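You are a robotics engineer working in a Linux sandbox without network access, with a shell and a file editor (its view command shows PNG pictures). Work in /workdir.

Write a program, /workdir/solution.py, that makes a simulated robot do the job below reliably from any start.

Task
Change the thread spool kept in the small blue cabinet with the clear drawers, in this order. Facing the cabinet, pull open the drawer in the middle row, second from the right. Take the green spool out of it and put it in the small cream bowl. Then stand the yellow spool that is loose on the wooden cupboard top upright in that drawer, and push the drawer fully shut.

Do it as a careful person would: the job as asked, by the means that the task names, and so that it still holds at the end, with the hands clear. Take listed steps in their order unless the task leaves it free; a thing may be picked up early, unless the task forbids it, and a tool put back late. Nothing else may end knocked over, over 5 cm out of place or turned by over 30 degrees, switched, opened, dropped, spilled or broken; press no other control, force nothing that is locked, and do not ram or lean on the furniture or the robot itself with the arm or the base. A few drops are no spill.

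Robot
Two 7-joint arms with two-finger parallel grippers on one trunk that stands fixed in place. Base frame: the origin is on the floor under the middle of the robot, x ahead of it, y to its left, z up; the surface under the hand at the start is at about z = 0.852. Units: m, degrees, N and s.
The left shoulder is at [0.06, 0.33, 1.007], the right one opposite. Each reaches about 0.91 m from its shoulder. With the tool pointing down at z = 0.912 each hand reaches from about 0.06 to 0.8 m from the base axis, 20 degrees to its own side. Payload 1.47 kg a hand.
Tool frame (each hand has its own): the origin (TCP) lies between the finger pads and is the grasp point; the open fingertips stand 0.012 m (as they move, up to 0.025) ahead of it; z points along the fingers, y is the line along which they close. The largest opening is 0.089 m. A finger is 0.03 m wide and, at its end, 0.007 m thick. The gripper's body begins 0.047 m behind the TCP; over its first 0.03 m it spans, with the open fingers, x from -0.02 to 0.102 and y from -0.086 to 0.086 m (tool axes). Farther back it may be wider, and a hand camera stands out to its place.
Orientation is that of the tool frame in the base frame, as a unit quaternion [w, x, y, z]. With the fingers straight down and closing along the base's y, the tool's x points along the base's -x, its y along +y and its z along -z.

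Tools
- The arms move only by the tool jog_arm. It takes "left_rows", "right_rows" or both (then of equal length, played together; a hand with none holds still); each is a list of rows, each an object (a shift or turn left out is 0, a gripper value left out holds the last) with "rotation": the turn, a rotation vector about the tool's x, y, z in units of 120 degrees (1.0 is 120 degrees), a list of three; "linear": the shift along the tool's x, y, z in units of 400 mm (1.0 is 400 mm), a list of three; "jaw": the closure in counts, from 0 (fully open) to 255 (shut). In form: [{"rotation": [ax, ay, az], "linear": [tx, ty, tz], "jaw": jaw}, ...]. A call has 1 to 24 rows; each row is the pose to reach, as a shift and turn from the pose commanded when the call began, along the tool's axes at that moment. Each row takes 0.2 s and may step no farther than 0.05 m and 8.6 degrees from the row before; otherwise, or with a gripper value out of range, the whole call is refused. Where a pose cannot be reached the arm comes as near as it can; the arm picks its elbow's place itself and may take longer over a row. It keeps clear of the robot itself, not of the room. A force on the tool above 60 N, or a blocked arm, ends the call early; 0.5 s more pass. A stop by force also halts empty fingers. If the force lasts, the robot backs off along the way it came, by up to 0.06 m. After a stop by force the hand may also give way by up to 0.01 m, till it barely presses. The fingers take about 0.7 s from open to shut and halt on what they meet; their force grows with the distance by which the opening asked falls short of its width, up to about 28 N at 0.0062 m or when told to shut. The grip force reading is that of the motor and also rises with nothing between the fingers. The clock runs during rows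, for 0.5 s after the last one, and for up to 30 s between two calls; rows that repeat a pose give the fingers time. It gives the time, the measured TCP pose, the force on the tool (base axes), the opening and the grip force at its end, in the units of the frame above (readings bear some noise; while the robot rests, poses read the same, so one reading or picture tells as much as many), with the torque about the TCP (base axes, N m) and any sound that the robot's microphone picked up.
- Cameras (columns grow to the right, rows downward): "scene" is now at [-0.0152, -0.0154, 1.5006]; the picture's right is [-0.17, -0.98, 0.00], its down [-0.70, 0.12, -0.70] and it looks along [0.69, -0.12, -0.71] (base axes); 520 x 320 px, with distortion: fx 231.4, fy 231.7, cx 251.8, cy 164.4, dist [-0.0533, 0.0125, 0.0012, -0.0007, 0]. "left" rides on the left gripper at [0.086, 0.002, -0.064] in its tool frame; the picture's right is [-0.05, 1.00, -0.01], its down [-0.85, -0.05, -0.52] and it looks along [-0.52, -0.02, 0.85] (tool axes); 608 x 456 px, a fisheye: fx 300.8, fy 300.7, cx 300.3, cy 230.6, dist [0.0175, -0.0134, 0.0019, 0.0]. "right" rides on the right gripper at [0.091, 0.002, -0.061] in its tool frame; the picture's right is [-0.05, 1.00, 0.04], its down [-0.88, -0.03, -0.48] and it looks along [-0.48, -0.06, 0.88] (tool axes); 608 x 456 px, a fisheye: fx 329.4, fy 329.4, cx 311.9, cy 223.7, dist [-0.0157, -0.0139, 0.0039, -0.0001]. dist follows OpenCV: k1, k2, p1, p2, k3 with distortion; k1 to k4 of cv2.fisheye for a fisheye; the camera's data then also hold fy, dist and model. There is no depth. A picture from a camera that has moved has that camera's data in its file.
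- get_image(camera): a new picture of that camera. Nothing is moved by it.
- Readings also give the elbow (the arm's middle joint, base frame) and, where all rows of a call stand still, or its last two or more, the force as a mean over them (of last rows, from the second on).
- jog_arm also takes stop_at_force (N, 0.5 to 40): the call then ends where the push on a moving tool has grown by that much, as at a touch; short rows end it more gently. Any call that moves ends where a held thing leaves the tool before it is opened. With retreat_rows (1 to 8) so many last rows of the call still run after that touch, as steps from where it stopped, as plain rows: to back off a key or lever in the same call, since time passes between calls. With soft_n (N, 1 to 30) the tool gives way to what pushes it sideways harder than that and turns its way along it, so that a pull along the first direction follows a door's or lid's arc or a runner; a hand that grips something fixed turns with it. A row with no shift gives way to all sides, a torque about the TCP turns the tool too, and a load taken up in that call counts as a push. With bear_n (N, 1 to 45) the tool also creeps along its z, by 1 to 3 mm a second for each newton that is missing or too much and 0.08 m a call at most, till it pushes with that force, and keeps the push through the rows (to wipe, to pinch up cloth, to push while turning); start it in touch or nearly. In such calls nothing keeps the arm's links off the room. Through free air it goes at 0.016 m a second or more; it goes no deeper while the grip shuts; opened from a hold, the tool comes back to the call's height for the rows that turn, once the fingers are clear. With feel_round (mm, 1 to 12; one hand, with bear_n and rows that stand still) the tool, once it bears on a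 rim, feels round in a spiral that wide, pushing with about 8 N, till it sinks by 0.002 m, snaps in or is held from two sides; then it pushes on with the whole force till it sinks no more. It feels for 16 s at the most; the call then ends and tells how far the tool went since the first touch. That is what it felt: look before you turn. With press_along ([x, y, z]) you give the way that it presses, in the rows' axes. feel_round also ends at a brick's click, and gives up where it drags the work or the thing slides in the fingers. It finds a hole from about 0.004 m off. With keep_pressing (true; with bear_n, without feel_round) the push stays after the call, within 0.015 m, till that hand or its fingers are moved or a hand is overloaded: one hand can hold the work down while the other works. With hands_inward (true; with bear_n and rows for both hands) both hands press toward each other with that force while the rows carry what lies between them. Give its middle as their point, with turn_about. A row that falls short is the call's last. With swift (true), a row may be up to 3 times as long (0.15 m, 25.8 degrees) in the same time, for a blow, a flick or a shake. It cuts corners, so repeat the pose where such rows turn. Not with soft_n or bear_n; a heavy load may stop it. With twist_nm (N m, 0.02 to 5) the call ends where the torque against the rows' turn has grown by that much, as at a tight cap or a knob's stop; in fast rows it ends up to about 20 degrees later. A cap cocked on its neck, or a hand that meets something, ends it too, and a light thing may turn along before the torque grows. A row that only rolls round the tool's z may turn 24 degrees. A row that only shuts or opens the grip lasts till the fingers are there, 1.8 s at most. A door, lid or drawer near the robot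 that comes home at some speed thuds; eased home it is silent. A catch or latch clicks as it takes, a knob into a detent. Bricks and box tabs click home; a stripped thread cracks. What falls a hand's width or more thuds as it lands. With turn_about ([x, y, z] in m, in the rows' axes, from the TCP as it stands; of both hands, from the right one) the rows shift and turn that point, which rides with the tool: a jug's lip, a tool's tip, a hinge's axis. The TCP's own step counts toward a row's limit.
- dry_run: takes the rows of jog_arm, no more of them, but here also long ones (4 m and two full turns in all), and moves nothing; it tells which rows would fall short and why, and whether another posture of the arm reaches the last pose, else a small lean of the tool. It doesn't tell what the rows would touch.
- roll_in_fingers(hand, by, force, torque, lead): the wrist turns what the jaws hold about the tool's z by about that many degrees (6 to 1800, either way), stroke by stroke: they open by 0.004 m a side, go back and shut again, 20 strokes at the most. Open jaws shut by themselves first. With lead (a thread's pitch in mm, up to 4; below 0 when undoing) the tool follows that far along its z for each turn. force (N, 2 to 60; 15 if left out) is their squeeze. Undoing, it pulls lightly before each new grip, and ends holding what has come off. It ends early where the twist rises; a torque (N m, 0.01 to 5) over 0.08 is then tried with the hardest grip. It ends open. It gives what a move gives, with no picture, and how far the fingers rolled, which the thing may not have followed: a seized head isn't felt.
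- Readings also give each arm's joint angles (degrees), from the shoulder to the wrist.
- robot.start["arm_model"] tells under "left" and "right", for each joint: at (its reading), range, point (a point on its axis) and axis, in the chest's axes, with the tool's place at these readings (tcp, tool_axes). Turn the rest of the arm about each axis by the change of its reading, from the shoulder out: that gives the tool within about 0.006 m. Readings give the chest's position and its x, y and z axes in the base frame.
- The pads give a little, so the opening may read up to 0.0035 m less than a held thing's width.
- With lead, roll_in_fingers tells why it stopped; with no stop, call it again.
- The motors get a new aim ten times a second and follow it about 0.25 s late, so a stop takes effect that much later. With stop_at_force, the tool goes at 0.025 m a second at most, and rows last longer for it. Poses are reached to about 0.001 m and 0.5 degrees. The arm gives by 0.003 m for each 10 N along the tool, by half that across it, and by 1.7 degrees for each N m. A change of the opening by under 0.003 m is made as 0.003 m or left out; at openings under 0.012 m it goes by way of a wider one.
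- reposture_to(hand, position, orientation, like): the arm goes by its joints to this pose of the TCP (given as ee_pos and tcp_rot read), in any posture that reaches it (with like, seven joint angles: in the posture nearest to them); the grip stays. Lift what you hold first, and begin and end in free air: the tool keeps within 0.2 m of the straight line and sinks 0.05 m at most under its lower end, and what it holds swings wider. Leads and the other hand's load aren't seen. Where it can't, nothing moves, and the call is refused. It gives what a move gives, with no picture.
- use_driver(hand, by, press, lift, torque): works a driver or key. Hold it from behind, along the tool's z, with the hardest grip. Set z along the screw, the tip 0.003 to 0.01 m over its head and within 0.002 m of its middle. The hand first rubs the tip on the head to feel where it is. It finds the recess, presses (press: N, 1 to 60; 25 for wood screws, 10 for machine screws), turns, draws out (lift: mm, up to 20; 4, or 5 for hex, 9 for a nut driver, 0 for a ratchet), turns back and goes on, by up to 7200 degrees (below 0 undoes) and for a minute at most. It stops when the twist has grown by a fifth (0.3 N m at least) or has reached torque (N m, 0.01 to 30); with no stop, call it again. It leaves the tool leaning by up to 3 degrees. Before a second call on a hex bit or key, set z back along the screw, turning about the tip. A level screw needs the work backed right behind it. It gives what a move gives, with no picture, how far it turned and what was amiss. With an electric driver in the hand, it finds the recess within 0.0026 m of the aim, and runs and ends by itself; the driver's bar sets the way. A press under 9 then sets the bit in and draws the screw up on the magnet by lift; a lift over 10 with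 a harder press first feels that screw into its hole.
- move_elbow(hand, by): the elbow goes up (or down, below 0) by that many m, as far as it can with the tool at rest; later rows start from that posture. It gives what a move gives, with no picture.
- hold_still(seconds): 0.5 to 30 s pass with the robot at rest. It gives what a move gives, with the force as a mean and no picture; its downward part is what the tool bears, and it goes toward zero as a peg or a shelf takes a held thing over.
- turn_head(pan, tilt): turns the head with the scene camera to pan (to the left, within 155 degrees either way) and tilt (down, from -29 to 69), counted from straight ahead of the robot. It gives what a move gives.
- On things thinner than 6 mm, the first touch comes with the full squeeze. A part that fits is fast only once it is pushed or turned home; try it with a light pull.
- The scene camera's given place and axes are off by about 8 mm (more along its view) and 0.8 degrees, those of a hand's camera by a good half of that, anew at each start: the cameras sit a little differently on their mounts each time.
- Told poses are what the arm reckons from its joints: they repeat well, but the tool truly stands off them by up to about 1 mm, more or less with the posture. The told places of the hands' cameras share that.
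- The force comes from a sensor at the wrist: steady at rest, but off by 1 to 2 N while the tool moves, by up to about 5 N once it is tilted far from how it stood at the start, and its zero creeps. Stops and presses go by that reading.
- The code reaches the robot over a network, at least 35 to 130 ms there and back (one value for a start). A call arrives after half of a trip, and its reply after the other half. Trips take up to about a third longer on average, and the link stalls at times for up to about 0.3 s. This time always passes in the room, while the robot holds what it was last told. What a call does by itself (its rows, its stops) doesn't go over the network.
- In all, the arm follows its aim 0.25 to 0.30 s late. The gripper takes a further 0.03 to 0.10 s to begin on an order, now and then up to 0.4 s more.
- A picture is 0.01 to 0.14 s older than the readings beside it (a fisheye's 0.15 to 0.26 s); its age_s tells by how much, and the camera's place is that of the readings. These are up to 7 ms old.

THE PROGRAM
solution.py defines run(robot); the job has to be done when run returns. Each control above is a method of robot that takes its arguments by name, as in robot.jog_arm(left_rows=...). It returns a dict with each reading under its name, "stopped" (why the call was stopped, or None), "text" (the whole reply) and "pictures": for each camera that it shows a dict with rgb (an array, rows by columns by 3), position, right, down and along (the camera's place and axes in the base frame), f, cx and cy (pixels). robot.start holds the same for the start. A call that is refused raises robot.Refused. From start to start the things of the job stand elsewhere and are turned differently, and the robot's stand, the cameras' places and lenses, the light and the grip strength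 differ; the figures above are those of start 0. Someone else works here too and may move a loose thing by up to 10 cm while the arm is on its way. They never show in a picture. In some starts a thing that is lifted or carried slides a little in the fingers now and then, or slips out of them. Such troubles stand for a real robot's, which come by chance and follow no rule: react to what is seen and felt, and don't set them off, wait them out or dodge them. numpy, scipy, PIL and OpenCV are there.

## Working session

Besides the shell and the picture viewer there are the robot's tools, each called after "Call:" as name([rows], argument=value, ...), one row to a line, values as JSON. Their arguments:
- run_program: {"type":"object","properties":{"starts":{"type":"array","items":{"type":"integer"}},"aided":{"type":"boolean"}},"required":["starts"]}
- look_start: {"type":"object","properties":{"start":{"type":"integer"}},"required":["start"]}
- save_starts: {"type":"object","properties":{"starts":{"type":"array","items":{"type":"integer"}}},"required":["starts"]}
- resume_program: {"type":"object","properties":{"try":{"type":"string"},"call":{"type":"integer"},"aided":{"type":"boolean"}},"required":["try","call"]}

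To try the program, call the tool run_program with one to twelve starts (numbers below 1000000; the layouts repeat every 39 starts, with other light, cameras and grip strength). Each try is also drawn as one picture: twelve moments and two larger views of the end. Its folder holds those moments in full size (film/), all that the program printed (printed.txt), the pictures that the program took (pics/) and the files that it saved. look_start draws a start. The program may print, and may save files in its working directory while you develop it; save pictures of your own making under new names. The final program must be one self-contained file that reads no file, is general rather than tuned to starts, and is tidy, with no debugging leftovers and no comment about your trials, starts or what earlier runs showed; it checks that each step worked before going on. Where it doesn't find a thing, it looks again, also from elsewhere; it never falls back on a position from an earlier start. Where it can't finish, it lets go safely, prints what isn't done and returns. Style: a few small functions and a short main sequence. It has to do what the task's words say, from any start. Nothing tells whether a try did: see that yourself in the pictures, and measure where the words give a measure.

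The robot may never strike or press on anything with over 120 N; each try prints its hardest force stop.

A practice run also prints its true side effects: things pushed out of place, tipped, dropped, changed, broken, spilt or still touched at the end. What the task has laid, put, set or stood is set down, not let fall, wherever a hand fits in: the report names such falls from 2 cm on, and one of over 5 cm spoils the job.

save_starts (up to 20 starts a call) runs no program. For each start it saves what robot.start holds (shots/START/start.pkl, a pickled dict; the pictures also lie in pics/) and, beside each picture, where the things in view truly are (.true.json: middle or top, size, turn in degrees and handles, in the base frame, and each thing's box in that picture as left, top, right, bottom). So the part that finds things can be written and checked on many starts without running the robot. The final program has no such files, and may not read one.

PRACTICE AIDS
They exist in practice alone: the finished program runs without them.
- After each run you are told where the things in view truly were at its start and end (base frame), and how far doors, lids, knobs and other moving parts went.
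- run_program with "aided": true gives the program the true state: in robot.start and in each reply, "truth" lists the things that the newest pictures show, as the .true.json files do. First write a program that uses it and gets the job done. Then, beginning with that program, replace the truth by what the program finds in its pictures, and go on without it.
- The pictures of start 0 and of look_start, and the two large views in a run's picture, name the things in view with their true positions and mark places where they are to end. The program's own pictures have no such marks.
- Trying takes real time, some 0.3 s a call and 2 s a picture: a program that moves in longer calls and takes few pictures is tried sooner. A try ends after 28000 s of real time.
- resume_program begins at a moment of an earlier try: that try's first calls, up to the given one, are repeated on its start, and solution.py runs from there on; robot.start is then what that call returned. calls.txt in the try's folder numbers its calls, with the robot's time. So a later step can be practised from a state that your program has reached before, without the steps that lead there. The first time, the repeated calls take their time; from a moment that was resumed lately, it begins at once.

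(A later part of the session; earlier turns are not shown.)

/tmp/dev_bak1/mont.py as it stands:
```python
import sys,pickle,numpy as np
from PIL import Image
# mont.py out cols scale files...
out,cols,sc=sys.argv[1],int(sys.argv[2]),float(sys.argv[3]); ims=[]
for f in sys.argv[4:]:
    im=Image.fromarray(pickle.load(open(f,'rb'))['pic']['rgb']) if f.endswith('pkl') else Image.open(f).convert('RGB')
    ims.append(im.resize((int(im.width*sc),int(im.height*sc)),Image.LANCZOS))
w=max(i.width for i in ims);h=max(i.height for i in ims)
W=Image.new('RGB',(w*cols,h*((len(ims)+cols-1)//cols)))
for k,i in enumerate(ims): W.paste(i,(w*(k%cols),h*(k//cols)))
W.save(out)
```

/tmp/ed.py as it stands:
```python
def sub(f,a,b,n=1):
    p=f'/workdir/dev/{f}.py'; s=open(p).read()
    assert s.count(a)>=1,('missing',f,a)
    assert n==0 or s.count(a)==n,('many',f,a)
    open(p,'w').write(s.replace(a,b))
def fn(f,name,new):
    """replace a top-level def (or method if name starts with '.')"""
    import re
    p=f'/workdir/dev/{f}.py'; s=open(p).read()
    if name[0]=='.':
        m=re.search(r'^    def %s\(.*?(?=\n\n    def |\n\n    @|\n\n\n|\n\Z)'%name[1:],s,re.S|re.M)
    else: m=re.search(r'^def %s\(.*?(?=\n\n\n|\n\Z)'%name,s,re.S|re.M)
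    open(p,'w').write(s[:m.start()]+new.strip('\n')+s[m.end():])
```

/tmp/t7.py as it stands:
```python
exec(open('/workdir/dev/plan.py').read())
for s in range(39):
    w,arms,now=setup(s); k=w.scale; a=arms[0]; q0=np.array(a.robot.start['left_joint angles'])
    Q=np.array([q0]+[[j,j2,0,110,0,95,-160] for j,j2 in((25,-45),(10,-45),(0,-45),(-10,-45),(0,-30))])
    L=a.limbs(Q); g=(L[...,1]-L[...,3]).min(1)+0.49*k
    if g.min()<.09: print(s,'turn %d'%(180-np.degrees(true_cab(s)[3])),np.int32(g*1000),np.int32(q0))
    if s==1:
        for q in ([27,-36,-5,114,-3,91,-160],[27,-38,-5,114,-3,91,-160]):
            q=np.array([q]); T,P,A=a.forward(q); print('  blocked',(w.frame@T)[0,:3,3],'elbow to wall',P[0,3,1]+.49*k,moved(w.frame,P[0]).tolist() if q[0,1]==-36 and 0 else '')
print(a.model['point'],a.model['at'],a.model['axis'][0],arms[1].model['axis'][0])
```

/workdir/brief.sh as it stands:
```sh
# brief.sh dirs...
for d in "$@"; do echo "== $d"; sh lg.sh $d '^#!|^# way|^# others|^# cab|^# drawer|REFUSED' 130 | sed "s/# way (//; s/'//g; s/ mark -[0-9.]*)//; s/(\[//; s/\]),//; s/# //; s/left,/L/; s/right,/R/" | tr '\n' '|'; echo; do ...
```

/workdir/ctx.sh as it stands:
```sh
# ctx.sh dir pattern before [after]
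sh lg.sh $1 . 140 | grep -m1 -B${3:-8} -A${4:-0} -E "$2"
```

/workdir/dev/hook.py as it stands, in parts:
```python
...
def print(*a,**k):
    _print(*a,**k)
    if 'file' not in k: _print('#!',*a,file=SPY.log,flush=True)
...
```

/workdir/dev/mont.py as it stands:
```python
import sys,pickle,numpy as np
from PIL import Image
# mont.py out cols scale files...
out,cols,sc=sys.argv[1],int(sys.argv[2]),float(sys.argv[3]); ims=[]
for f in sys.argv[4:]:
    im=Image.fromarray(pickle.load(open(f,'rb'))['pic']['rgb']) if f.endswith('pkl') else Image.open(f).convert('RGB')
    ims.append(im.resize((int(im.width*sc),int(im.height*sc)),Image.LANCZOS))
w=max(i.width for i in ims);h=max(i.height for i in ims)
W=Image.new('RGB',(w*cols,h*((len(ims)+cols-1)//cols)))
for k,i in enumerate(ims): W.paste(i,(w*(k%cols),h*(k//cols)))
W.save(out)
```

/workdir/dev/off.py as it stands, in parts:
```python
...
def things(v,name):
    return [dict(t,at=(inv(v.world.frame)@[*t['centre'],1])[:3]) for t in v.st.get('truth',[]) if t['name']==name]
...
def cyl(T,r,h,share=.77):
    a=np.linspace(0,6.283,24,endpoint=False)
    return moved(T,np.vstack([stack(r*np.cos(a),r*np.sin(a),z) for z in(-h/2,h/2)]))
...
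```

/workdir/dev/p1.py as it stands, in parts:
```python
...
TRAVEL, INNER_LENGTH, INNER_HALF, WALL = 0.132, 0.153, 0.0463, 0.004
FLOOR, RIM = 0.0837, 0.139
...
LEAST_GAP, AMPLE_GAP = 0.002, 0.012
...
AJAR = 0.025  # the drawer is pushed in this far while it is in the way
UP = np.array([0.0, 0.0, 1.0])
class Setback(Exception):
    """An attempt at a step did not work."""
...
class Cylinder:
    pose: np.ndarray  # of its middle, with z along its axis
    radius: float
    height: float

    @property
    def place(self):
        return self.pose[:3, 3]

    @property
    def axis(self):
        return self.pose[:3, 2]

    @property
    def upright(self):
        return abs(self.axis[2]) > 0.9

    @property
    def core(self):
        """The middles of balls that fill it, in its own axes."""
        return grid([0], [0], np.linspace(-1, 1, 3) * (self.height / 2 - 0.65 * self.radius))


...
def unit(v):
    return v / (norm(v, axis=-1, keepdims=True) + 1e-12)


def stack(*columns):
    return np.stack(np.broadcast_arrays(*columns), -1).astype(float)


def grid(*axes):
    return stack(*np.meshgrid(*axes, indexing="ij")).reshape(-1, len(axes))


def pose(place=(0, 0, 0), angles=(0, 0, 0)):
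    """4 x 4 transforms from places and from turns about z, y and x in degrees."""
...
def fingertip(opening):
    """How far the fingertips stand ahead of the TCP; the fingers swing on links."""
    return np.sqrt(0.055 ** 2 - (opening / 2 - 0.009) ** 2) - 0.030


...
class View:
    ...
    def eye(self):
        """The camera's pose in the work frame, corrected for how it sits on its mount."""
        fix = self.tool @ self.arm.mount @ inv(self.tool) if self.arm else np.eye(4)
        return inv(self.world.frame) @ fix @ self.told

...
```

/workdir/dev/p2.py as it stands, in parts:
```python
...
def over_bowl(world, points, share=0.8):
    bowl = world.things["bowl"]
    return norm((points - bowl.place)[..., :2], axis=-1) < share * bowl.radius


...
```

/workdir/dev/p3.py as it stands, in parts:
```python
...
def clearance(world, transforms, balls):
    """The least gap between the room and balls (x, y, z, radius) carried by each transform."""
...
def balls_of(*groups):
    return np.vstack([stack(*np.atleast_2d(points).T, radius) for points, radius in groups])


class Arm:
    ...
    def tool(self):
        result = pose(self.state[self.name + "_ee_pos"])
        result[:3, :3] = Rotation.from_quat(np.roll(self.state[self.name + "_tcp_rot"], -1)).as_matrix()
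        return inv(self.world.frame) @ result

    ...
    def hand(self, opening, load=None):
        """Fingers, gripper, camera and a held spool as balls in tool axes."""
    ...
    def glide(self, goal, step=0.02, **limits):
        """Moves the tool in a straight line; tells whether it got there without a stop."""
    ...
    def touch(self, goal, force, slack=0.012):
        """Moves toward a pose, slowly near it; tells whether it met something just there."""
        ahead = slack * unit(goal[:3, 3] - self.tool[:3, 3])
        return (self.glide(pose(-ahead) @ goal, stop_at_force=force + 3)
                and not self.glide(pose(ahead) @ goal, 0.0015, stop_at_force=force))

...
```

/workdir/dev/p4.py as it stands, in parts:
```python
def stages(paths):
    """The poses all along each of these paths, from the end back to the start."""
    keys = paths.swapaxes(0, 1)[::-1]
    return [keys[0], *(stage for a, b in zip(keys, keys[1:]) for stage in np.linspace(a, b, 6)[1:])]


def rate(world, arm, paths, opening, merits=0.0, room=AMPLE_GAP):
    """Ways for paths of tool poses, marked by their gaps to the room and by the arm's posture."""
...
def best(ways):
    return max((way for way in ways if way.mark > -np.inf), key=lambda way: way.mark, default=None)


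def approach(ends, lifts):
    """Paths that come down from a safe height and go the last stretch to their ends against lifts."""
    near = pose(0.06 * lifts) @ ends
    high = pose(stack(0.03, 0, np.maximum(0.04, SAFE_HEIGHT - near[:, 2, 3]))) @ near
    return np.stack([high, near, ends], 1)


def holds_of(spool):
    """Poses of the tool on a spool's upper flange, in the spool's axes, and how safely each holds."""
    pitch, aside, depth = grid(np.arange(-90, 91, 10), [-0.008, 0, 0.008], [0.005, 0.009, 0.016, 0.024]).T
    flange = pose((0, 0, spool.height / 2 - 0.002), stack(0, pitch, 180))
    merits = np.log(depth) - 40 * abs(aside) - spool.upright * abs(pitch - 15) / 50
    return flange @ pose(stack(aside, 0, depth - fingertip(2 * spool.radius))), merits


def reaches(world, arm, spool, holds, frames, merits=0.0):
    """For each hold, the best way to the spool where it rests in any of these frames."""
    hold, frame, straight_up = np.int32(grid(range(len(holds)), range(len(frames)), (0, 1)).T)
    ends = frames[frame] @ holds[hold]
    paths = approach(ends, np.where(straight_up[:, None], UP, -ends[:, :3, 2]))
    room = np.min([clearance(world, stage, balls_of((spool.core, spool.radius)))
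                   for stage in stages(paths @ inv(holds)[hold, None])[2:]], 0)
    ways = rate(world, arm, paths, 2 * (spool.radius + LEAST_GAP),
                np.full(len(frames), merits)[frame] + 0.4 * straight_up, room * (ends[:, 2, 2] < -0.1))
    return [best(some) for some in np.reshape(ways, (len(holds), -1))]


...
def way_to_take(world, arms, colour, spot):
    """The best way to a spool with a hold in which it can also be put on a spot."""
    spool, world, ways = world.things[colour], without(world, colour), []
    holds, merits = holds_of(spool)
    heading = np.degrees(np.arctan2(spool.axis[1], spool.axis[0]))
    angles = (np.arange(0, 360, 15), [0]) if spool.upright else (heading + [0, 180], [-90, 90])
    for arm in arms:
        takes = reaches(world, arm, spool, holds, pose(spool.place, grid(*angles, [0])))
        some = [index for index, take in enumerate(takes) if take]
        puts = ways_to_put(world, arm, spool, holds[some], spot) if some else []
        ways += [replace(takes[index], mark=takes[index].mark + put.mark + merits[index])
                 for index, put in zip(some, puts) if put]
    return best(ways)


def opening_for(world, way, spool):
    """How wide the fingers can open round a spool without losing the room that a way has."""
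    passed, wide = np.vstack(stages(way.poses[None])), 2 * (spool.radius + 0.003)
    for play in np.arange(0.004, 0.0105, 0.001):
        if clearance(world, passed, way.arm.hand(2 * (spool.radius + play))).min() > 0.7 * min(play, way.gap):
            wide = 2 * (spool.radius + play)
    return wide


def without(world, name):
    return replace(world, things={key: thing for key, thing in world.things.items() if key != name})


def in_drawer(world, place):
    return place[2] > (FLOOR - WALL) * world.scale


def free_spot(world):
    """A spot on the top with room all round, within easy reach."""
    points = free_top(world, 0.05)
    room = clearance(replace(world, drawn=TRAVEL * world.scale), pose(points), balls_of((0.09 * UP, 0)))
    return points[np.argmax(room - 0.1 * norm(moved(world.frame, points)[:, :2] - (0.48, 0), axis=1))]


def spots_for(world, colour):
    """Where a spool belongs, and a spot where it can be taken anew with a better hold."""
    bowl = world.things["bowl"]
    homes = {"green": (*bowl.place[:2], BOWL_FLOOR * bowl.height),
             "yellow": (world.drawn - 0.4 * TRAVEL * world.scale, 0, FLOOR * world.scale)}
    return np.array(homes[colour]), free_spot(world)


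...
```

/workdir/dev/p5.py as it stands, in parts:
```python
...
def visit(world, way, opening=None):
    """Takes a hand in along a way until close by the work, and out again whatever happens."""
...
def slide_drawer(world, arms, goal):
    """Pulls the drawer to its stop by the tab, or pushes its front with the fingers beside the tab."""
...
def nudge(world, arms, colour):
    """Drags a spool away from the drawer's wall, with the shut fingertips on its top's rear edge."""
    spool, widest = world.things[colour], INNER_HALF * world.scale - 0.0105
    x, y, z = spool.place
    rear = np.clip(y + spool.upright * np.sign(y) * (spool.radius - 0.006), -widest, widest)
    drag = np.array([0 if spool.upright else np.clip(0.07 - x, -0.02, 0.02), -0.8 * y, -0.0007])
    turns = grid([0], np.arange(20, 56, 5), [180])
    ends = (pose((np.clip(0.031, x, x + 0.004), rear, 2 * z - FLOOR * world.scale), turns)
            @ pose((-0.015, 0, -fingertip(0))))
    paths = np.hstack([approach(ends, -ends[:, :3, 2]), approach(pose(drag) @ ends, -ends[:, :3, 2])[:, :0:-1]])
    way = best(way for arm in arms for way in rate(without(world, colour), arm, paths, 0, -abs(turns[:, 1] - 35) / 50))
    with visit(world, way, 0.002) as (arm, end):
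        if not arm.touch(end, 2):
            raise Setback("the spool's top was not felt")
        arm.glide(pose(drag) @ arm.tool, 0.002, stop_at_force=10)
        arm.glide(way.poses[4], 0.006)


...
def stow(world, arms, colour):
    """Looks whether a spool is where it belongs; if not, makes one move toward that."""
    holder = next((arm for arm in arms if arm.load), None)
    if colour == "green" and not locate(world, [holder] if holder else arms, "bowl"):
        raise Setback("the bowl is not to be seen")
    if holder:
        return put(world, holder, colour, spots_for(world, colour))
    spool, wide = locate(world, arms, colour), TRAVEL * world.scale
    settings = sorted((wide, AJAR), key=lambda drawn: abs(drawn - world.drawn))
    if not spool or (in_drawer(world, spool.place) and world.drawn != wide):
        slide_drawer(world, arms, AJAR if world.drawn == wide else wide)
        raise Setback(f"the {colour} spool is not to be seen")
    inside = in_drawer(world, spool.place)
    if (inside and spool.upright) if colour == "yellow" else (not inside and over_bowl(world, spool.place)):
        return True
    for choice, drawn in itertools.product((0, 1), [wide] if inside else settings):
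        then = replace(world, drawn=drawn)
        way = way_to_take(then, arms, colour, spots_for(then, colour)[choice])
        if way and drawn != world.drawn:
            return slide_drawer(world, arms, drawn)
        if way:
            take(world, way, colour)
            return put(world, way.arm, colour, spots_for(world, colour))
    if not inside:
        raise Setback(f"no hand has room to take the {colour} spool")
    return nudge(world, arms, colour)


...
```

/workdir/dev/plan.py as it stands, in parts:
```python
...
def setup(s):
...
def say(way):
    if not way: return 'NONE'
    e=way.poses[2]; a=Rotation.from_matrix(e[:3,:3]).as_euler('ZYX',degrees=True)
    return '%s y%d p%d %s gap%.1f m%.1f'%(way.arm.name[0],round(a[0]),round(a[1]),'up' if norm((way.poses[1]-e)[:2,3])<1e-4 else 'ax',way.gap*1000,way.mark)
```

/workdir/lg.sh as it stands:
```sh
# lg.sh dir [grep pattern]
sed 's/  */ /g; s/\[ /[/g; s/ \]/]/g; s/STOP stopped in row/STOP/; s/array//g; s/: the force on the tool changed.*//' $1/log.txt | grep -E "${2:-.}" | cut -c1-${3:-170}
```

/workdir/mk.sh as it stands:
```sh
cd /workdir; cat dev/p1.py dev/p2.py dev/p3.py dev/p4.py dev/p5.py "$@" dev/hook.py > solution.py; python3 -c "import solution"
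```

Call:
run_program(starts=[5,17,26,29], aided=true)

```text
start 5: the program ran to its end; ended at 286 s after 175 calls; force stops 0; side effects: none; picture: runs/015_start5/film.png
truly, at the start (base frame, m): middle third trimmings cabinet drawer middle [0.655, 0.179, 0.858], slid to 0.0 (shut 0.0, open 0.12); small bowl middle [0.54, -0.052, 0.79], turned 89.0 degrees; thread spool middle [0.548, -0.296, 0.789], turned 68.0 degrees; dial middle [0.516, -0.203, 0.814], turned to 0.0 degrees (shut 0.0, open 355.0); button middle [0.6, 0.285, 0.91], turned -86.0 degrees; drying timer middle [0.516, -0.203, 0.785], turned -86.0 degrees; water bottle cap middle [0.659, -0.311, 0.941], turned -86.0 degrees; button middle [0.64, 0.202, 0.91], turned 12.0 degrees; button middle [0.633, 0.157, 0.91], turned -105.0 degrees; top second trimmings cabinet drawer middle [0.647, 0.277, 0.923], slid to 0.0 (shut 0.0, open 0.12); button middle [0.592, 0.382, 0.91], turned -86.0 degrees; top third trimmings cabinet drawer middle [0.655, 0.179, 0.923], slid to 0.0 (shut 0.0, open 0.12); button middle [0.654, 0.255, 0.91], turned 79.0 degrees; button middle [0.613, 0.07, 0.91], turned -65.0 degrees; button middle [0.644, 0.101, 0.91], turned 10.0 degrees; button middle [0.668, 0.162, 0.91], turned -57.0 degrees
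truly, at the end (base frame, m): middle third trimmings cabinet drawer middle [0.655, 0.179, 0.858], slid to -0.0 (shut 0.0, open 0.12); thread spool middle [0.539, -0.052, 0.796], turned 24.0 degrees; small bowl middle [0.54, -0.052, 0.79], turned 89.0 degrees; thread spool middle [0.63, 0.177, 0.865], turned 116.0 degrees; button middle [0.592, 0.382, 0.91], turned -86.0 degrees; button middle [0.6, 0.285, 0.91], turned -86.0 degrees
truly, parts that move: middle third trimmings cabinet drawer slides from 0 (shut) to 120 (open) mm: 0 at the start, 0 to 119.9 on the way, -0 at the end; dial turns from 0 (shut) to 355 (open) degrees: 0 at the start, 0 to 0 on the way, 0 at the end; top second trimmings cabinet drawer slides from 0 (shut) to 120 (open) mm: 0 at the start, 0 to 0 on the way, 0 at the end; top third trimmings cabinet drawer slides from 0 (shut) to 120 (open) mm: 0 at the start, 0 to 0 on the way, 0 at the end; top left trimmings cabinet drawer slides from 0 (shut) to 120 (open) mm: 0 at the start, 0 to 0 on the way, 0 at the end; middle left trimmings cabinet drawer slides from 0 (shut) to 120 (open) mm: 0 at the start, 0 to 0 on the way, 0 at the end; top right trimmings cabinet drawer slides from 0 (shut) to 120 (open) mm: 0 at the start, 0 to 0 on the way, 0 at the end; middle right trimmings cabinet drawer slides from 0 (shut) to 120 (open) mm: 0 at the start, 0 to 0 on the way, 0 at the end
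The spool is changed and the drawer is shut.
cpu 28 calls 175

start 17: the program ran to its end; ended at 254 s after 151 calls; force stops 0; side effects: none; picture: runs/015_start17/film.png
truly, at the start (base frame, m): middle third trimmings cabinet drawer middle [0.785, 0.285, 0.842], slid to 0.0 (shut 0.0, open 0.117); thread spool middle [0.806, 0.263, 0.85], turned -53.0 degrees; small bowl middle [0.56, 0.14, 0.777], turned 150.0 degrees; thread spool middle [0.552, -0.006, 0.776], turned 150.0 degrees; middle third trimmings cabinet drawer inside top [0.786, 0.286, 0.829], turned -84.0 degrees; button middle [0.717, 0.482, 0.894], turned 96.0 degrees; button middle [0.754, 0.352, 0.894], turned -99.0 degrees; button middle [0.757, 0.309, 0.894], turned -124.0 degrees; button middle [0.756, 0.475, 0.894], turned -44.0 degrees; top second trimmings cabinet drawer middle [0.774, 0.381, 0.906], slid to 0.0 (shut 0.0, open 0.117); top left trimmings cabinet drawer middle [0.764, 0.476, 0.906], slid to 0.0 (shut 0.0, open 0.117); button middle [0.785, 0.354, 0.894], turned -63.0 degrees; crayon middle [0.768, 0.366, 0.832], turned 4.0 degrees; top third trimmings cabinet drawer middle [0.785, 0.285, 0.906], slid to 0.0 (shut 0.0, open 0.117); middle second trimmings cabinet drawer middle [0.774, 0.381, 0.842], slid to 0.0 (shut 0.0, open 0.117); middle left trimmings cabinet drawer middle [0.764, 0.476, 0.842], slid to 0.0 (shut 0.0, open 0.117)
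truly, at the end (base frame, m): middle third trimmings cabinet drawer middle [0.785, 0.285, 0.842], slid to -0.0 (shut 0.0, open 0.117); thread spool middle [0.56, 0.139, 0.783], turned -61.0 degrees; small bowl middle [0.56, 0.14, 0.777], turned 150.0 degrees; thread spool middle [0.766, 0.282, 0.85], turned 174.0 degrees
truly, parts that move: middle third trimmings cabinet drawer slides from 0 (shut) to 117 (open) mm: 0 at the start, 0 to 117.4 on the way, -0 at the end; top second trimmings cabinet drawer slides from 0 (shut) to 117 (open) mm: 0 at the start, 0 to 0 on the way, 0 at the end; top left trimmings cabinet drawer slides from 0 (shut) to 117 (open) mm: 0 at the start, 0 to 0 on the way, 0 at the end; top third trimmings cabinet drawer slides from 0 (shut) to 117 (open) mm: 0 at the start, 0 to 0 on the way, 0 at the end; middle second trimmings cabinet drawer slides from 0 (shut) to 117 (open) mm: 0 at the start, 0 to 0 on the way, 0 at the end; middle left trimmings cabinet drawer slides from 0 (shut) to 117 (open) mm: 0 at the start, 0 to 0 on the way, 0 at the end; dial turns from 0 (shut) to 355 (open) degrees: 0 at the start, 0 to 0 on the way, 0 at the end; spotlight switch rocker turns from -7 (shut) to 7 (open) degrees: 7 at the start, 7 to 7 on the way, 7 at the end
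Trying again: the yellow spool did not come along
The spool is changed and the drawer is shut.
cpu 31 calls 151

start 26: the program ran to its end; ended at 252 s after 148 calls; force stops 0; side effects: none; picture: runs/015_start26/film.png
truly, at the start (base frame, m): middle third trimmings cabinet drawer middle [0.737, 0.227, 0.97], slid to 0.0 (shut 0.0, open 0.135); thread spool middle [0.682, 0.254, 0.979], turned 110.0 degrees; small bowl middle [0.677, -0.146, 0.892], turned -76.0 degrees; thread spool middle [0.448, -0.305, 0.894], turned -85.0 degrees; middle third trimmings cabinet drawer inside top [0.739, 0.227, 0.954], turned -87.0 degrees; button middle [0.691, 0.313, 1.029], turned 143.0 degrees; button middle [0.714, 0.204, 1.029], turned -41.0 degrees; button middle [0.726, 0.148, 1.029], turned -25.0 degrees; top third trimmings cabinet drawer middle [0.737, 0.227, 1.042], slid to 0.0 (shut 0.0, open 0.135); button middle [0.734, 0.304, 1.029], turned -30.0 degrees; top second trimmings cabinet drawer middle [0.732, 0.337, 1.042], slid to 0.0 (shut 0.0, open 0.135); top right trimmings cabinet drawer middle [0.742, 0.117, 1.042], slid to 0.0 (shut 0.0, open 0.135); button middle [0.704, 0.088, 0.956], turned -47.0 degrees; button middle [0.674, 0.457, 1.029], turned -87.0 degrees; water bottle cap middle [0.726, -0.324, 1.076], turned -87.0 degrees; button middle [0.754, 0.239, 1.029], turned -164.0 degrees
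truly, at the end (base frame, m): middle third trimmings cabinet drawer middle [0.737, 0.227, 0.97], slid to -0.0 (shut 0.0, open 0.135); thread spool middle [0.672, -0.146, 0.901], turned 89.0 degrees; small bowl middle [0.677, -0.146, 0.892], turned -76.0 degrees; thread spool middle [0.716, 0.225, 0.979], turned -54.0 degrees; middle third trimmings cabinet drawer inside top [0.739, 0.227, 0.954], turned -87.0 degrees; dial middle [0.575, -0.342, 0.92], turned to 0.0 degrees (shut 0.0, open 355.0); button middle [0.691, 0.313, 1.029], turned 143.0 degrees; button middle [0.674, 0.457, 1.029], turned -87.0 degrees; water bottle cap middle [0.726, -0.324, 1.076], turned -87.0 degrees; drying timer middle [0.575, -0.342, 0.887], turned -87.0 degrees
truly, parts that move: middle third trimmings cabinet drawer slides from 0 (shut) to 135 (open) mm: 0 at the start, 0 to 134.7 on the way, -0 at the end; top third trimmings cabinet drawer slides from 0 (shut) to 135 (open) mm: 0 at the start, 0 to 0 on the way, 0 at the end; top second trimmings cabinet drawer slides from 0 (shut) to 135 (open) mm: 0 at the start, 0 to 0 on the way, 0 at the end; top right trimmings cabinet drawer slides from 0 (shut) to 135 (open) mm: 0 at the start, 0 to 0 on the way, 0 at the end; dial turns from 0 (shut) to 355 (open) degrees: 0 at the start, 0 to 0 on the way, 0 at the end; spotlight switch rocker turns from -7 (shut) to 7 (open) degrees: 7 at the start, 7 to 7 on the way, 7 at the end; middle right trimmings cabinet drawer slides from 0 (shut) to 135 (open) mm: 0 at the start, 0 to 0 on the way, 0 at the end; bottom right trimmings cabinet drawer slides from 0 (shut) to 135 (open) mm: 0 at the start, 0 to 0 on the way, 0 at the end
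The spool is changed and the drawer is shut.
cpu 27 calls 148

start 29: the program ran to its end; ended at 222 s after 144 calls; force stops 0; side effects: thread spool tipped; picture: runs/015_start29/film.png
truly, at the start (base frame, m): middle third trimmings cabinet drawer middle [0.771, -0.313, 0.831], slid to 0.0 (shut 0.0, open 0.117); thread spool middle [0.748, -0.258, 0.838], turned -70.0 degrees; small bowl middle [0.675, -0.048, 0.765], turned -77.0 degrees; thread spool middle [0.603, -0.415, 0.764], turned 54.0 degrees; middle third trimmings cabinet drawer inside top [0.773, -0.314, 0.818], turned -130.0 degrees; water bottle cap middle [0.436, -0.656, 0.913], turned -130.0 degrees; dial middle [0.522, -0.352, 0.788], turned to 0.0 degrees (shut 0.0, open 355.0); button middle [0.684, -0.365, 0.883], turned -131.0 degrees; top right trimmings cabinet drawer middle [0.709, -0.386, 0.895], slid to 0.0 (shut 0.0, open 0.117); drying timer middle [0.522, -0.352, 0.76], turned -130.0 degrees; button middle [0.736, -0.427, 0.883], turned -135.0 degrees; button middle [0.685, -0.387, 0.819], turned -98.0 degrees; button middle [0.725, -0.299, 0.883], turned 63.0 degrees; button middle [0.749, -0.4, 0.883], turned 159.0 degrees; middle right trimmings cabinet drawer middle [0.709, -0.386, 0.831], slid to 0.0 (shut 0.0, open 0.117); water bottle middle [0.436, -0.656, 0.83], turned -130.0 degrees
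truly, at the end (base frame, m): middle third trimmings cabinet drawer middle [0.682, -0.237, 0.831], slid to 0.1174 (shut 0.0, open 0.117); thread spool middle [0.674, -0.048, 0.771], turned -61.0 degrees; small bowl middle [0.675, -0.048, 0.765], turned -77.0 degrees; thread spool middle [0.685, -0.235, 0.756], turned 143.0 degrees; middle third trimmings cabinet drawer inside top [0.683, -0.238, 0.818], turned -130.0 degrees
truly, parts that move: middle third trimmings cabinet drawer slides from 0 (shut) to 117 (open) mm: 0 at the start, 0 to 117.4 on the way, 117.4 at the end; dial turns from 0 (shut) to 355 (open) degrees: 0 at the start, 0 to 0 on the way, 0 at the end; top right trimmings cabinet drawer slides from 0 (shut) to 117 (open) mm: 0 at the start, 0 to 0 on the way, 0 at the end; middle right trimmings cabinet drawer slides from 0 (shut) to 117 (open) mm: 0 at the start, 0 to 0 on the way, 0 at the end; top third trimmings cabinet drawer slides from 0 (shut) to 117 (open) mm: 0 at the start, 0 to 0 on the way, 0 at the end; bottom right trimmings cabinet drawer slides from 0 (shut) to 117 (open) mm: 0 at the start, 0 to 0 on the way, 0 at the end; spotlight switch rocker turns from -7 (shut) to 7 (open) degrees: 7 at the start, 7 to 7 on the way, 7 at the end; top second trimmings cabinet drawer slides from 0 (shut) to 117 (open) mm: 0 at the start, 0 to 0 on the way, 0 at the end
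Trying again: stopped (right hand): the held thing left the tool; the commanded pose is now the measured one
Trying again: no hand has room to take the yellow spool
Trying again: no hand has room to take the yellow spool
Trying again: no hand has room to take the yellow spool
Trying again: no hand has room to take the yellow spool
Trying again: no hand has room to take the yellow spool
Trying again: no hand has room to take the yellow spool
Trying again: no hand has room to take the yellow spool
Trying again: no hand has room to take the yellow spool
Trying again: no hand has room to take the yellow spool
Not done: stand the yellow spool in the drawer; shut the drawer
cpu 31 calls 144
```

```bash
cd /workdir && sh brief.sh runs/015_start{5,17,26} | sed 's/cab [^|]*|//g'; for s in 5 17 26 29; do sh lg.sh runs/015_start$s . 110 | grep -A2 'jog . 2 ' | cut -d' ' -f3-17; done;  sh ctx.sh runs/015_start29 'Trying' 6 7;  sh ctx.sh runs/015_start17 'Trying' 6 3; python3 dev/mont.py /tmp/m.png 3 0.75 $(ls runs/015_start29/snap*.pkl | tail -1) runs/015_start29/film/11*
```

```text
== runs/015_start5
others [-44.3 494. 40. 240.] [92.8 372.4 40. 70.]|drawer 0.0 [0.0]|L 0, 35 gap 7.2|L 0, 35 gap 3.5|L 0, 35 gap 3.5|L 0, 35 gap 3.5|R -45, 0 gap 6.7|R -67, 0 gap 8.5|R -30, 10 gap 12.0|R 18, 10 gap 12.0|R 0, 35 gap 5.1|drawer 0.0 [-0.0]|#! The spool is changed and the drawer is shut.|#! cpu 28 calls 175|
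== runs/015_start17
others [-42.8 481.4 40. 240.] [92.2 275.1 40. 65.]|drawer 0.0 [0.0]|L 0, 35 gap 7.4|L 0, 35 gap 3.5|L 0, 20 gap 3.1|L -7, 20 gap 10.5|L 0, 20 gap 12.0|#! Trying again: the yellow spool did not come along|L 0, 20 gap 12.0|L 32, 20 gap 12.0|L 0, 35 gap 4.8|drawer 0.0 [-0.0]|#! The spool is changed and the drawer is shut.|#! cpu 31 calls 151|
== runs/015_start26
others [-50.2 553.2 40. 240.] [101. 565.7 40. 80.]|drawer 0.0 [0.0]|L 0, 35 gap 6.4|L 0, 35 gap 3.5|L 0, 30 gap 7.4|L -20, 30 gap 12.0|R -15, 30 gap 12.0|R 24, 30 gap 11.2|L 0, 35 gap 6.0|drawer 0.0 [-0.0]|#! The spool is changed and the drawer is shut.|#! cpu 27 calls 148|
jog l 2 [35.3 -31.4 146.] [0 35] F [-0.9 -0.6 -0.2] op 1.2 q[10
jog l 10 [34.3 -10.1 149.6] [0 35] F [-1.3 -0.6 5.3] op 1.5 q[11
jog l [71.8 -11.4 191.1] [0 35] F [-0.6 -0.4 -0.3] op 1.5 q[16 -14
--
jog l 2 [34.3 -31.2 146.1] [0 35] F [-1.3 -0.6 0.] op 1.2 q[10
jog l 10 [33.3 -10.2 149.3] [0 35] F [-1.7 -0.7 6.] op 1.5 q[11
jog l [71.1 -12.1 191.9] [0 35] F [-1.1 -0.3 -0.1] op 1.5 q[16 -14
--
jog l 2 [31.4 -30.9 141.8] [0 35] F [-1. -0.9 0.3] op 1.5 q[9
jog l 10 [32. -11.3 141.] [0 35] F [-1.4 -0.7 -0.6] op 1.5 q[11
jog l [69.4 -11.2 196.] [0 35] F [-0.9 -0.7 -0.7] op 1.5 q[16 -14
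jog l 2 [32.5 30.6 146.3] [0 35] F [0.3 -0.3 0.1] op 1.5 q[10
jog l 10 [32.8 10.2 146.3] [0 35] F [-0.2 0. 1.8] op 1.3 q[7
jog l [66.9 11.5 194.3] [0 35] F [0.1 -0.2 -0.5] op 2.5 q[5 7
jog l 2 [106.5 -35.8 162.4] [0 35] F [0.2 -0.1 0.7] op 1.6 q[12
jog l 10 [107. -12.3 162.2] [0 35] F [0.1 -0.5 2.7] op 0.0 q[12
jog l [115.5 -12.1 172.] [0 35] F [0.3 0.1 0.] op 2.0 q[13 -19
100 165.7 jog r j255 [-10. 186.6 38.9] [105 20] F [-0.3 0.2 -0.1] op 23.6 q[-14 28 0 113 32 39 75] load [-0.3 -0.6 -2.7] tilt 0 
101 167.3 jog r [-7.8 187.5 98.8] [105 20] F [-0.3 0.3 -0.2] op 23.6 q[-13 21 -1 112 28 46 80] load [-0.3 0.5 -2.6] tilt 0 
102 169.7 jog r [21.9 187.4 199.2] [105 20] F [-0.4 -0.1 -0.4] op 23.6 q[-11 8 -2 112 23 57 88] load [-0.5 -0.5 -2.] tilt 1 
# way ('right', ([-47, 20]), 'gap 10.7 mark -4.4')
103 170.7 rep r [19.3 184.8 244.8] [107 21] F [-0.4 -0.2 -0.6] op 23.6 dq 0 load [-0.3 -0.5 -2.7] tilt 4 
104 172.8 rep r [52.8 103. 223.9] [-165 4] F [0.8 -0.9 -0.2] op 0.0 dq 14 load [-4. -105.6 -196.4] tilt 90 STOP stopped (right hand): the he
#! Trying again: stopped (right hand): the held thing left the tool; the commanded pose is now the measured one
106 176.2 rep r [92.8 47.1 264.5] [-83 2] F [-0.2 0.5 -0.2] op 0.0 dq 2 
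107 178.3 rep r [143.5 -4.8 310.4] [0 15] F [-0.4 0.5 -0.6] op 0.0 dq 2 
109 SNAP 21 right
# see yellow 1 q [2 2 1 2 0 0 0 0] None None
110 182.2 rep r [222. 214.6 222.5] [0 15] F [-0.8 0.5 -1.2] op 0.0 dq 2 
112 SNAP 22 right
# see yellow 1 q [45 53 61 61 0 0 0 0] [48.2 6.4 11.4 11.4 32.6] False err [4. 10.8 2. -0.6 -8.4] 90
107 SNAP 22 left
# see yellow 1 q [85 52 64 64 0 0 0 0] [192.4 263.1 22.1 13.3 44.1] True err [-0.3 0.6 1.2 -0.2 0.1] 0
108 176.2 jog l 5 [193.4 263.2 41.9] [0 20] F [0.1 -0. 0.] op 48.0 q[38 29 -2 111 -27 27 -113] 
109 177.4 jog l j255 [193.7 263.2 42.2] [0 20] F [0.1 -0.1 -0.1] op 0.0 q[38 29 -1 111 -27 26 -113] load [4.7 67. -0.7] tilt 0 
110 179.3 jog l [193.2 263.2 103.1] [0 20] F [0. 0.1 -0.2] op 0.0 q[37 22 0 110 -25 35 -116] 
111 181.7 jog l [223.5 262.5 199.7] [0 20] F [-0.2 -0.3 -0.1] op 0.0 q[37 11 3 110 -21 46 -120] 
#! Trying again: the yellow spool did not come along
112 182.7 rep l [213.3 266.7 147.] [0 15] F [0.1 -0.2 -0.3] op 0.0 dq 0 
114 SNAP 23 left
# see yellow 1 q [85 48 60 49 0 0 0 0] [197.9 331.4 21.6 13.4 43.2] True err [-0.3 1.1 0.8 -0.1 -0.8] 0
```

View /tmp/m.png

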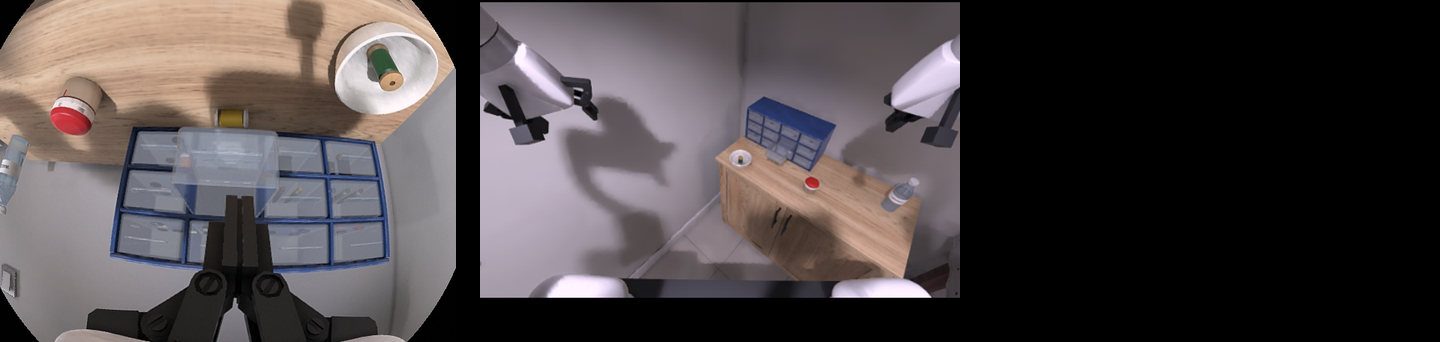

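```bash
cd /workdir && sh lg.sh runs/015_start5 'see green' 120 | tail -4; cat > /tmp/e7.py <<'E'
exec(open('/tmp/ed.py').read())
fn('p4','holds_of','''
def holds_of(spool, by_ends):
    """Tool poses on a spool's upper flange or its two ends, in its axes, and how safely each holds."""
    pitch, aside, depth = grid(np.arange(-90, 91, 10), [-0.008, 0, 0.008], [0.004, 0.009, 0.016, 0.024]).T
    contacts = (pose(angles=stack(90 + pitch, 0, 90)) if by_ends
                else pose((0, 0, spool.height / 2 - 0.002), stack(0, pitch, 180)))
    merits = np.log(depth) - 40 * abs(aside) - (spool.upright or by_ends) * abs(pitch - 15) / 50
    return contacts @ pose(stack(aside, 0, depth - fingertip(spool.span(spool.pose @ contacts[0])))), merits
''')
sub('p1','''    @property
    def core(self):''','''    def span(self, tool):
        """Its width between the fingers of a tool in this pose."""
        return self.height if abs(self.axis @ tool[:3, 1]) > 0.7 else 2 * self.radius

    @property
    def core(self):''')
sub('p4',"paths, 2 * (spool.radius + LEAST_GAP),","paths, spool.span(spool.pose @ holds[0]) + 2 * LEAST_GAP,")
sub('p4',"    holds, merits = holds_of(spool)\n","")
sub('p4','''    for arm in arms:
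        takes =''','''    for arm, by_ends in itertools.product(arms, {False, not spool.upright}):
        holds, merits = holds_of(spool, by_ends)
        takes =''')
fn('p4','opening_for','''
def opening_for(world, way, spool):
    """How wide the fingers can open round a spool without losing the room that a way has."""
    passed, span = np.vstack(stages(way.poses[None])), spool.span(way.poses[2])
    plays = [play for play in np.linspace(0.004, 0.01, 7)
             if clearance(world, passed, way.arm.hand(span + 2 * play)).min() > 0.7 * min(play, way.gap)]
    return span + 2 * max(plays, default=0.003)
''')
sub('p5','''        arm.glide(pose(drag) @ arm.tool, 0.002, stop_at_force=10)
''','''        goal = pose(drag) @ arm.tool
        arm.glide(goal, 0.002, stop_at_force=12)
        if (arm.tool - goal)[2, 3] > 0.0025:  # it tilts instead of sliding: lay it on its side
            arm.glide(pose(0.015 * unit(drag)) @ goal, 0.002, stop_at_force=12)
''')
E
python3 /tmp/e7.py; sh mk.sh; cat > /tmp/t6.py <<'E'
exec(open('/workdir/dev/plan.py').read())
rng=np.random.default_rng(int(sys.argv[1])); mode=sys.argv[2]
for it in range(int(sys.argv[3])):
    s=int(rng.integers(39)); w,arms,now=setup(s); k=w.scale; w.things={'bowl':w.things['bowl']}; r,h=.015*k,.046*k
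    while True:
        turn=rng.uniform(0,180)
        p=(rng.uniform(0,.12),rng.uniform(-.15,.25),r) if mode=='t' else (rng.uniform(-.02,.13),rng.uniform(-.04,.04),FLOOR*k+r)
        sp=Cylinder(pose(p,(turn,90,0)),r,h)
        P=cyl(sp.pose,r,h); P=P[P[:,2]>p[2]-.005]
        if clearance(w,np.eye(4),balls_of((P,0.0005)))>0 and not over_bowl(w,sp.place,1.1): break
    w.things['yellow']=sp; res=None; t0=time.time()
    for choice,drawn in itertools.product((0,1),[TRAVEL*k] if mode!='t' else [TRAVEL*k,AJAR]):
        then=replace(w,drawn=drawn); way=way_to_take(then,arms,'yellow',spots_for(then,'yellow')[choice])
        if way: break
    print(s,np.int32(sp.place[:2]*1000),int(turn),choice,'ajar'*(drawn==AJAR),say(way),'ends'*bool(way and sp.span(way.poses[2])==h),'%.0fs'%(time.time()-t0),flush=True)
E
(python3 /tmp/t6.py 0 t 40 > /tmp/a.txt &  python3 /tmp/t6.py 0 d 40 > /tmp/b.txt; wait); head -6 /tmp/a.txt; grep -c NONE /tmp/a.txt /tmp/b.txt; grep NONE /tmp/a.txt | cut -d' ' -f1-6 | tr '\n' ';'; echo;  grep NONE /tmp/b.txt | cut -d'N' -f1| tr '\n' ';'
```

```text
# see green 1 q [27 33 37 37 52 27 28 24] [88.7 -16. 97.7 12.9 44.2] True err [0.9 0.4 1.3 -0.1 2.2] 0
# see green 1 q [35 31 47 44 66 40 34 40] [87.6 -15.5 96.9 13.3 42.7] True err [-0.3 0.8 0.5 0.3 0.7] 0
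# see green 1 q [29 50 50 37 64 36 35 36] [89.2 -15.9 97.2 12.7 43.1] True err [1.4 0.5 0.7 -0.3 1.1] 0
# see green 1 q [76 42 42 42 2 2 3 5] [62.4 221.2 30.9 12.8 42.6] True err [2.5 0.9 3.5 -0.2 0.6] 0
/tmp/a.txt:0
/tmp/b.txt:0
Traceback (most recent call last):
  File "/tmp/t6.py", line 15, in <module>
    print(s,np.int32(sp.place[:2]*1000),int(turn),choice,'ajar'*(drawn==AJAR),say(way),'ends'*bool(way and sp.span(way.poses[2])==h),'%.0fs'%(time.time()-t0),flush=True)
                                                         ~~~~~~^^~~~~~~~~~~~~
TypeError: can't multiply sequence by non-int of type 'numpy.bool'
Traceback (most recent call last):
  File "/tmp/t6.py", line 15, in <module>
    print(s,np.int32(sp.place[:2]*1000),int(turn),choice,'ajar'*(drawn==AJAR),say(way),'ends'*bool(way and sp.span(way.poses[2])==h),'%.0fs'%(time.time()-t0),flush=True)
                                                         ~~~~~~^^~~~~~~~~~~~~
TypeError: can't multiply sequence by non-int of type 'numpy.bool'
```

```bash
cd /workdir && sed -i "s/'ajar'\*(drawn==AJAR)/'ajar'*bool(drawn==AJAR)/" /tmp/t6.py; export OMP_NUM_THREADS=1; (timeout 560 python3 /tmp/t6.py 0 t 30 > /tmp/a.txt &  timeout 560 python3 /tmp/t6.py 0 d 40 > /tmp/b.txt; wait); head -6 /tmp/a.txt; wc -l /tmp/[ab].txt;  grep NONE /tmp/a.txt | cut -d'N' -f1 | tr '\n' ';'; echo;  grep NONE /tmp/b.txt | cut -d'N' -f1| tr '\n' ';'
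```

```text
33 [109  92] 146 0  l y146 p-50 ax gap5.0 m-18.4  0s
24 [ 65 224] 131 0  l y131 p-60 up gap3.7 m-14.9  0s
10 [ 102 -136] 0 0  l y-180 p-50 up gap5.0 m-15.2  0s
31 [ 21 195] 131 0  r y-49 p-40 up gap2.3 m-16.4  0s
0 [  50 -138] 53 1  l y144 p-40 ax gap7.4 m-25.1 ends 1s
21 [ 80 108] 22 0  l y-158 p-60 up gap5.1 m-14.6  0s
  30 /tmp/a.txt
  40 /tmp/b.txt
  70 total
9 [40  6] 106 1 ajar ;29 [51 98] 89 1 ajar ;28 [  7 186] 167 1 ajar ;24 [ 37 -76] 179 1 ajar ;
24 [28  7] 102 1  ;19 [ 40 -24] 9 1  ;35 [73 39] 76 1  ;26 [49 20] 170 1  ;15 [97 -6] 95 1  ;19 [-17  29] 174 1  ;3 [60 -4] 47 1  ;38 [-13  18] 167 1  ;7 [ 18 -20] 101 1  ;29 [23 -6] 100 1  ;1 [-18 -10] 149 1  ;33 [-11  -9] 155 1  ;16 [ 56 -12] 158 1  ;16 [ 27 -25] 179 1  ;10 [ 1 13] 44 1  ;34 [ 5 -8] 128 1  ;34 [ 58 -32] 94 1  ;35 [ 8 13] 57 1  ;22 [70 36] 103 1  ;7 [54 19] 13 1  ;12 [ 4 13] 89 1  ;6 [-10  26] 164 1  ;3 [43 30] 87 1  ;14 [86 23] 15 1  ;31 [55 20] 175 1  ;35 [44 -6] 85 1  ;11 [120  14] 22 1  ;4 [ 5 -8] 63 1  ;4 [-7 15] 161 1  ;8 [2 7] 166 1  ;12 [  0 -14] 125 1  ;
```

```bash
cd /workdir && cat > /tmp/e8.py <<'E'
exec(open('/tmp/ed.py').read())
sub('p4','''def opening_for(''','''def way_to_nudge(world, arms, colour):
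    """The best way to set the shut fingertips on a spool's rear edge and drag it into the open."""
    spool, inside = world.things[colour], in_drawer(world, world.things[colour].place)
    drag = (((0.55 * world.drawn, 0, 0) if inside else free_spot(world)) - spool.place) * (0.8, 0.8, 0)
    drag[0] *= not (inside and spool.upright)
    drag *= min(1, 0.04 / norm(drag))
    length = np.array([0.005, 0, 0]) if spool.upright else 0.45 * spool.height * spool.axis
    turn, pitch, back, along = grid(np.arange(-90, 91, 45), np.arange(15, 56, 10),
                                    np.linspace(-0.006, spool.radius - 0.006, 12), [-1, 0, 1]).T
    top = spool.place + UP * (spool.height / 2 if spool.upright else spool.radius)
    ends = (pose(top + np.outer(along, length) - np.outer(back, unit(drag)), stack(turn, pitch, 180))
            @ pose((-0.015, 0, -fingertip(0))))
    paths = np.hstack([approach(ends, -ends[:, :3, 2]), approach(pose(drag) @ ends, -ends[:, :3, 2])[:, :0:-1]])
    merits = 300 * back - abs(along) - abs(turn) / 100 - abs(pitch - 35) / 50
    return best(way for arm in arms for way in rate(without(world, colour), arm, paths, 0, merits))


def opening_for(''')
fn('p5','nudge','''
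def nudge(world, way):
    """Drags a spool that no hand can get round to where there is more room."""
    with visit(world, way, 0.002) as (arm, end):
        if not arm.touch(end, 2):
            raise Setback("the spool's top was not felt")
        drag = (way.poses[3] - end)[:3, 3] - 0.0007 * UP
        goal = pose(drag) @ arm.tool
        arm.glide(goal, 0.002, stop_at_force=12)
        if (arm.tool - goal)[2, 3] > 0.0025:  # it tilts instead of sliding: ease it onto its side
            arm.glide(pose(0.015 * unit(drag)) @ goal, 0.002, stop_at_force=12)
        arm.glide(way.poses[4], 0.006)
''')
sub('p5','''    if not inside:
        raise Setback(f"no hand has room to take the {colour} spool")
    return nudge(world, arms, colour)''','''    if not inside and world.drawn != AJAR:
        return slide_drawer(world, arms, AJAR)
    return nudge(world, way_to_nudge(world, arms, colour))''')
E
python3 /tmp/e8.py; sh mk.sh; sed -i "s/^    print(s,/    if not way: way=way_to_nudge(then,arms,'yellow'); choice='nudge'\n    print(s,/" /tmp/t6.py;  export OMP_NUM_THREADS=1; (timeout 560 python3 /tmp/t6.py 0 t 60 > /tmp/a.txt &  timeout 560 python3 /tmp/t6.py 0 d 60 > /tmp/b.txt; wait); grep -c nudge /tmp/[ab].txt;  grep NONE /tmp/a.txt | cut -d'N' -f1 | tr '\n' ';'; echo;  grep NONE /tmp/b.txt | cut -d'N' -f1| tr '\n' ';'; echo; sed 's/rng.uniform(-.02,.13),rng.uniform(-.04,.04)/k*rng.uniform(.065,.085),rng.uniform(-.006,.006)/' /tmp/t6.py > /tmp/t7.py; python3 /tmp/t7.py 1 d 40 | grep -E 'nudge|NONE' | cut -d'n' -f1 | tr '\n' ';'
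```

```text
/tmp/a.txt:6
/tmp/b.txt:43
24 [ 37 -76] 179 nudge ajar ;28 [ 19 119] 89 nudge ajar ;
19 [-17  29] 174 nudge  ;38 [-13  18] 167 nudge  ;1 [-18 -10] 149 nudge  ;33 [-11  -9] 155 nudge  ;10 [ 1 13] 44 nudge  ;34 [ 5 -8] 128 nudge  ;12 [ 4 13] 89 nudge  ;6 [-10  26] 164 nudge  ;4 [ 5 -8] 63 nudge  ;4 [-7 15] 161 nudge  ;12 [  0 -14] 125 nudge  ;35 [-17   6] 13 nudge  ;1 [-3  9] 136 nudge  ;22 [14 15] 51 nudge  ;2 [-12 -24] 161 nudge  ;24 [-8  4] 39 nudge  ;
Still running in the background as job /tmp/bash_jobs.1000/b036374a049a (pid 4003).
```

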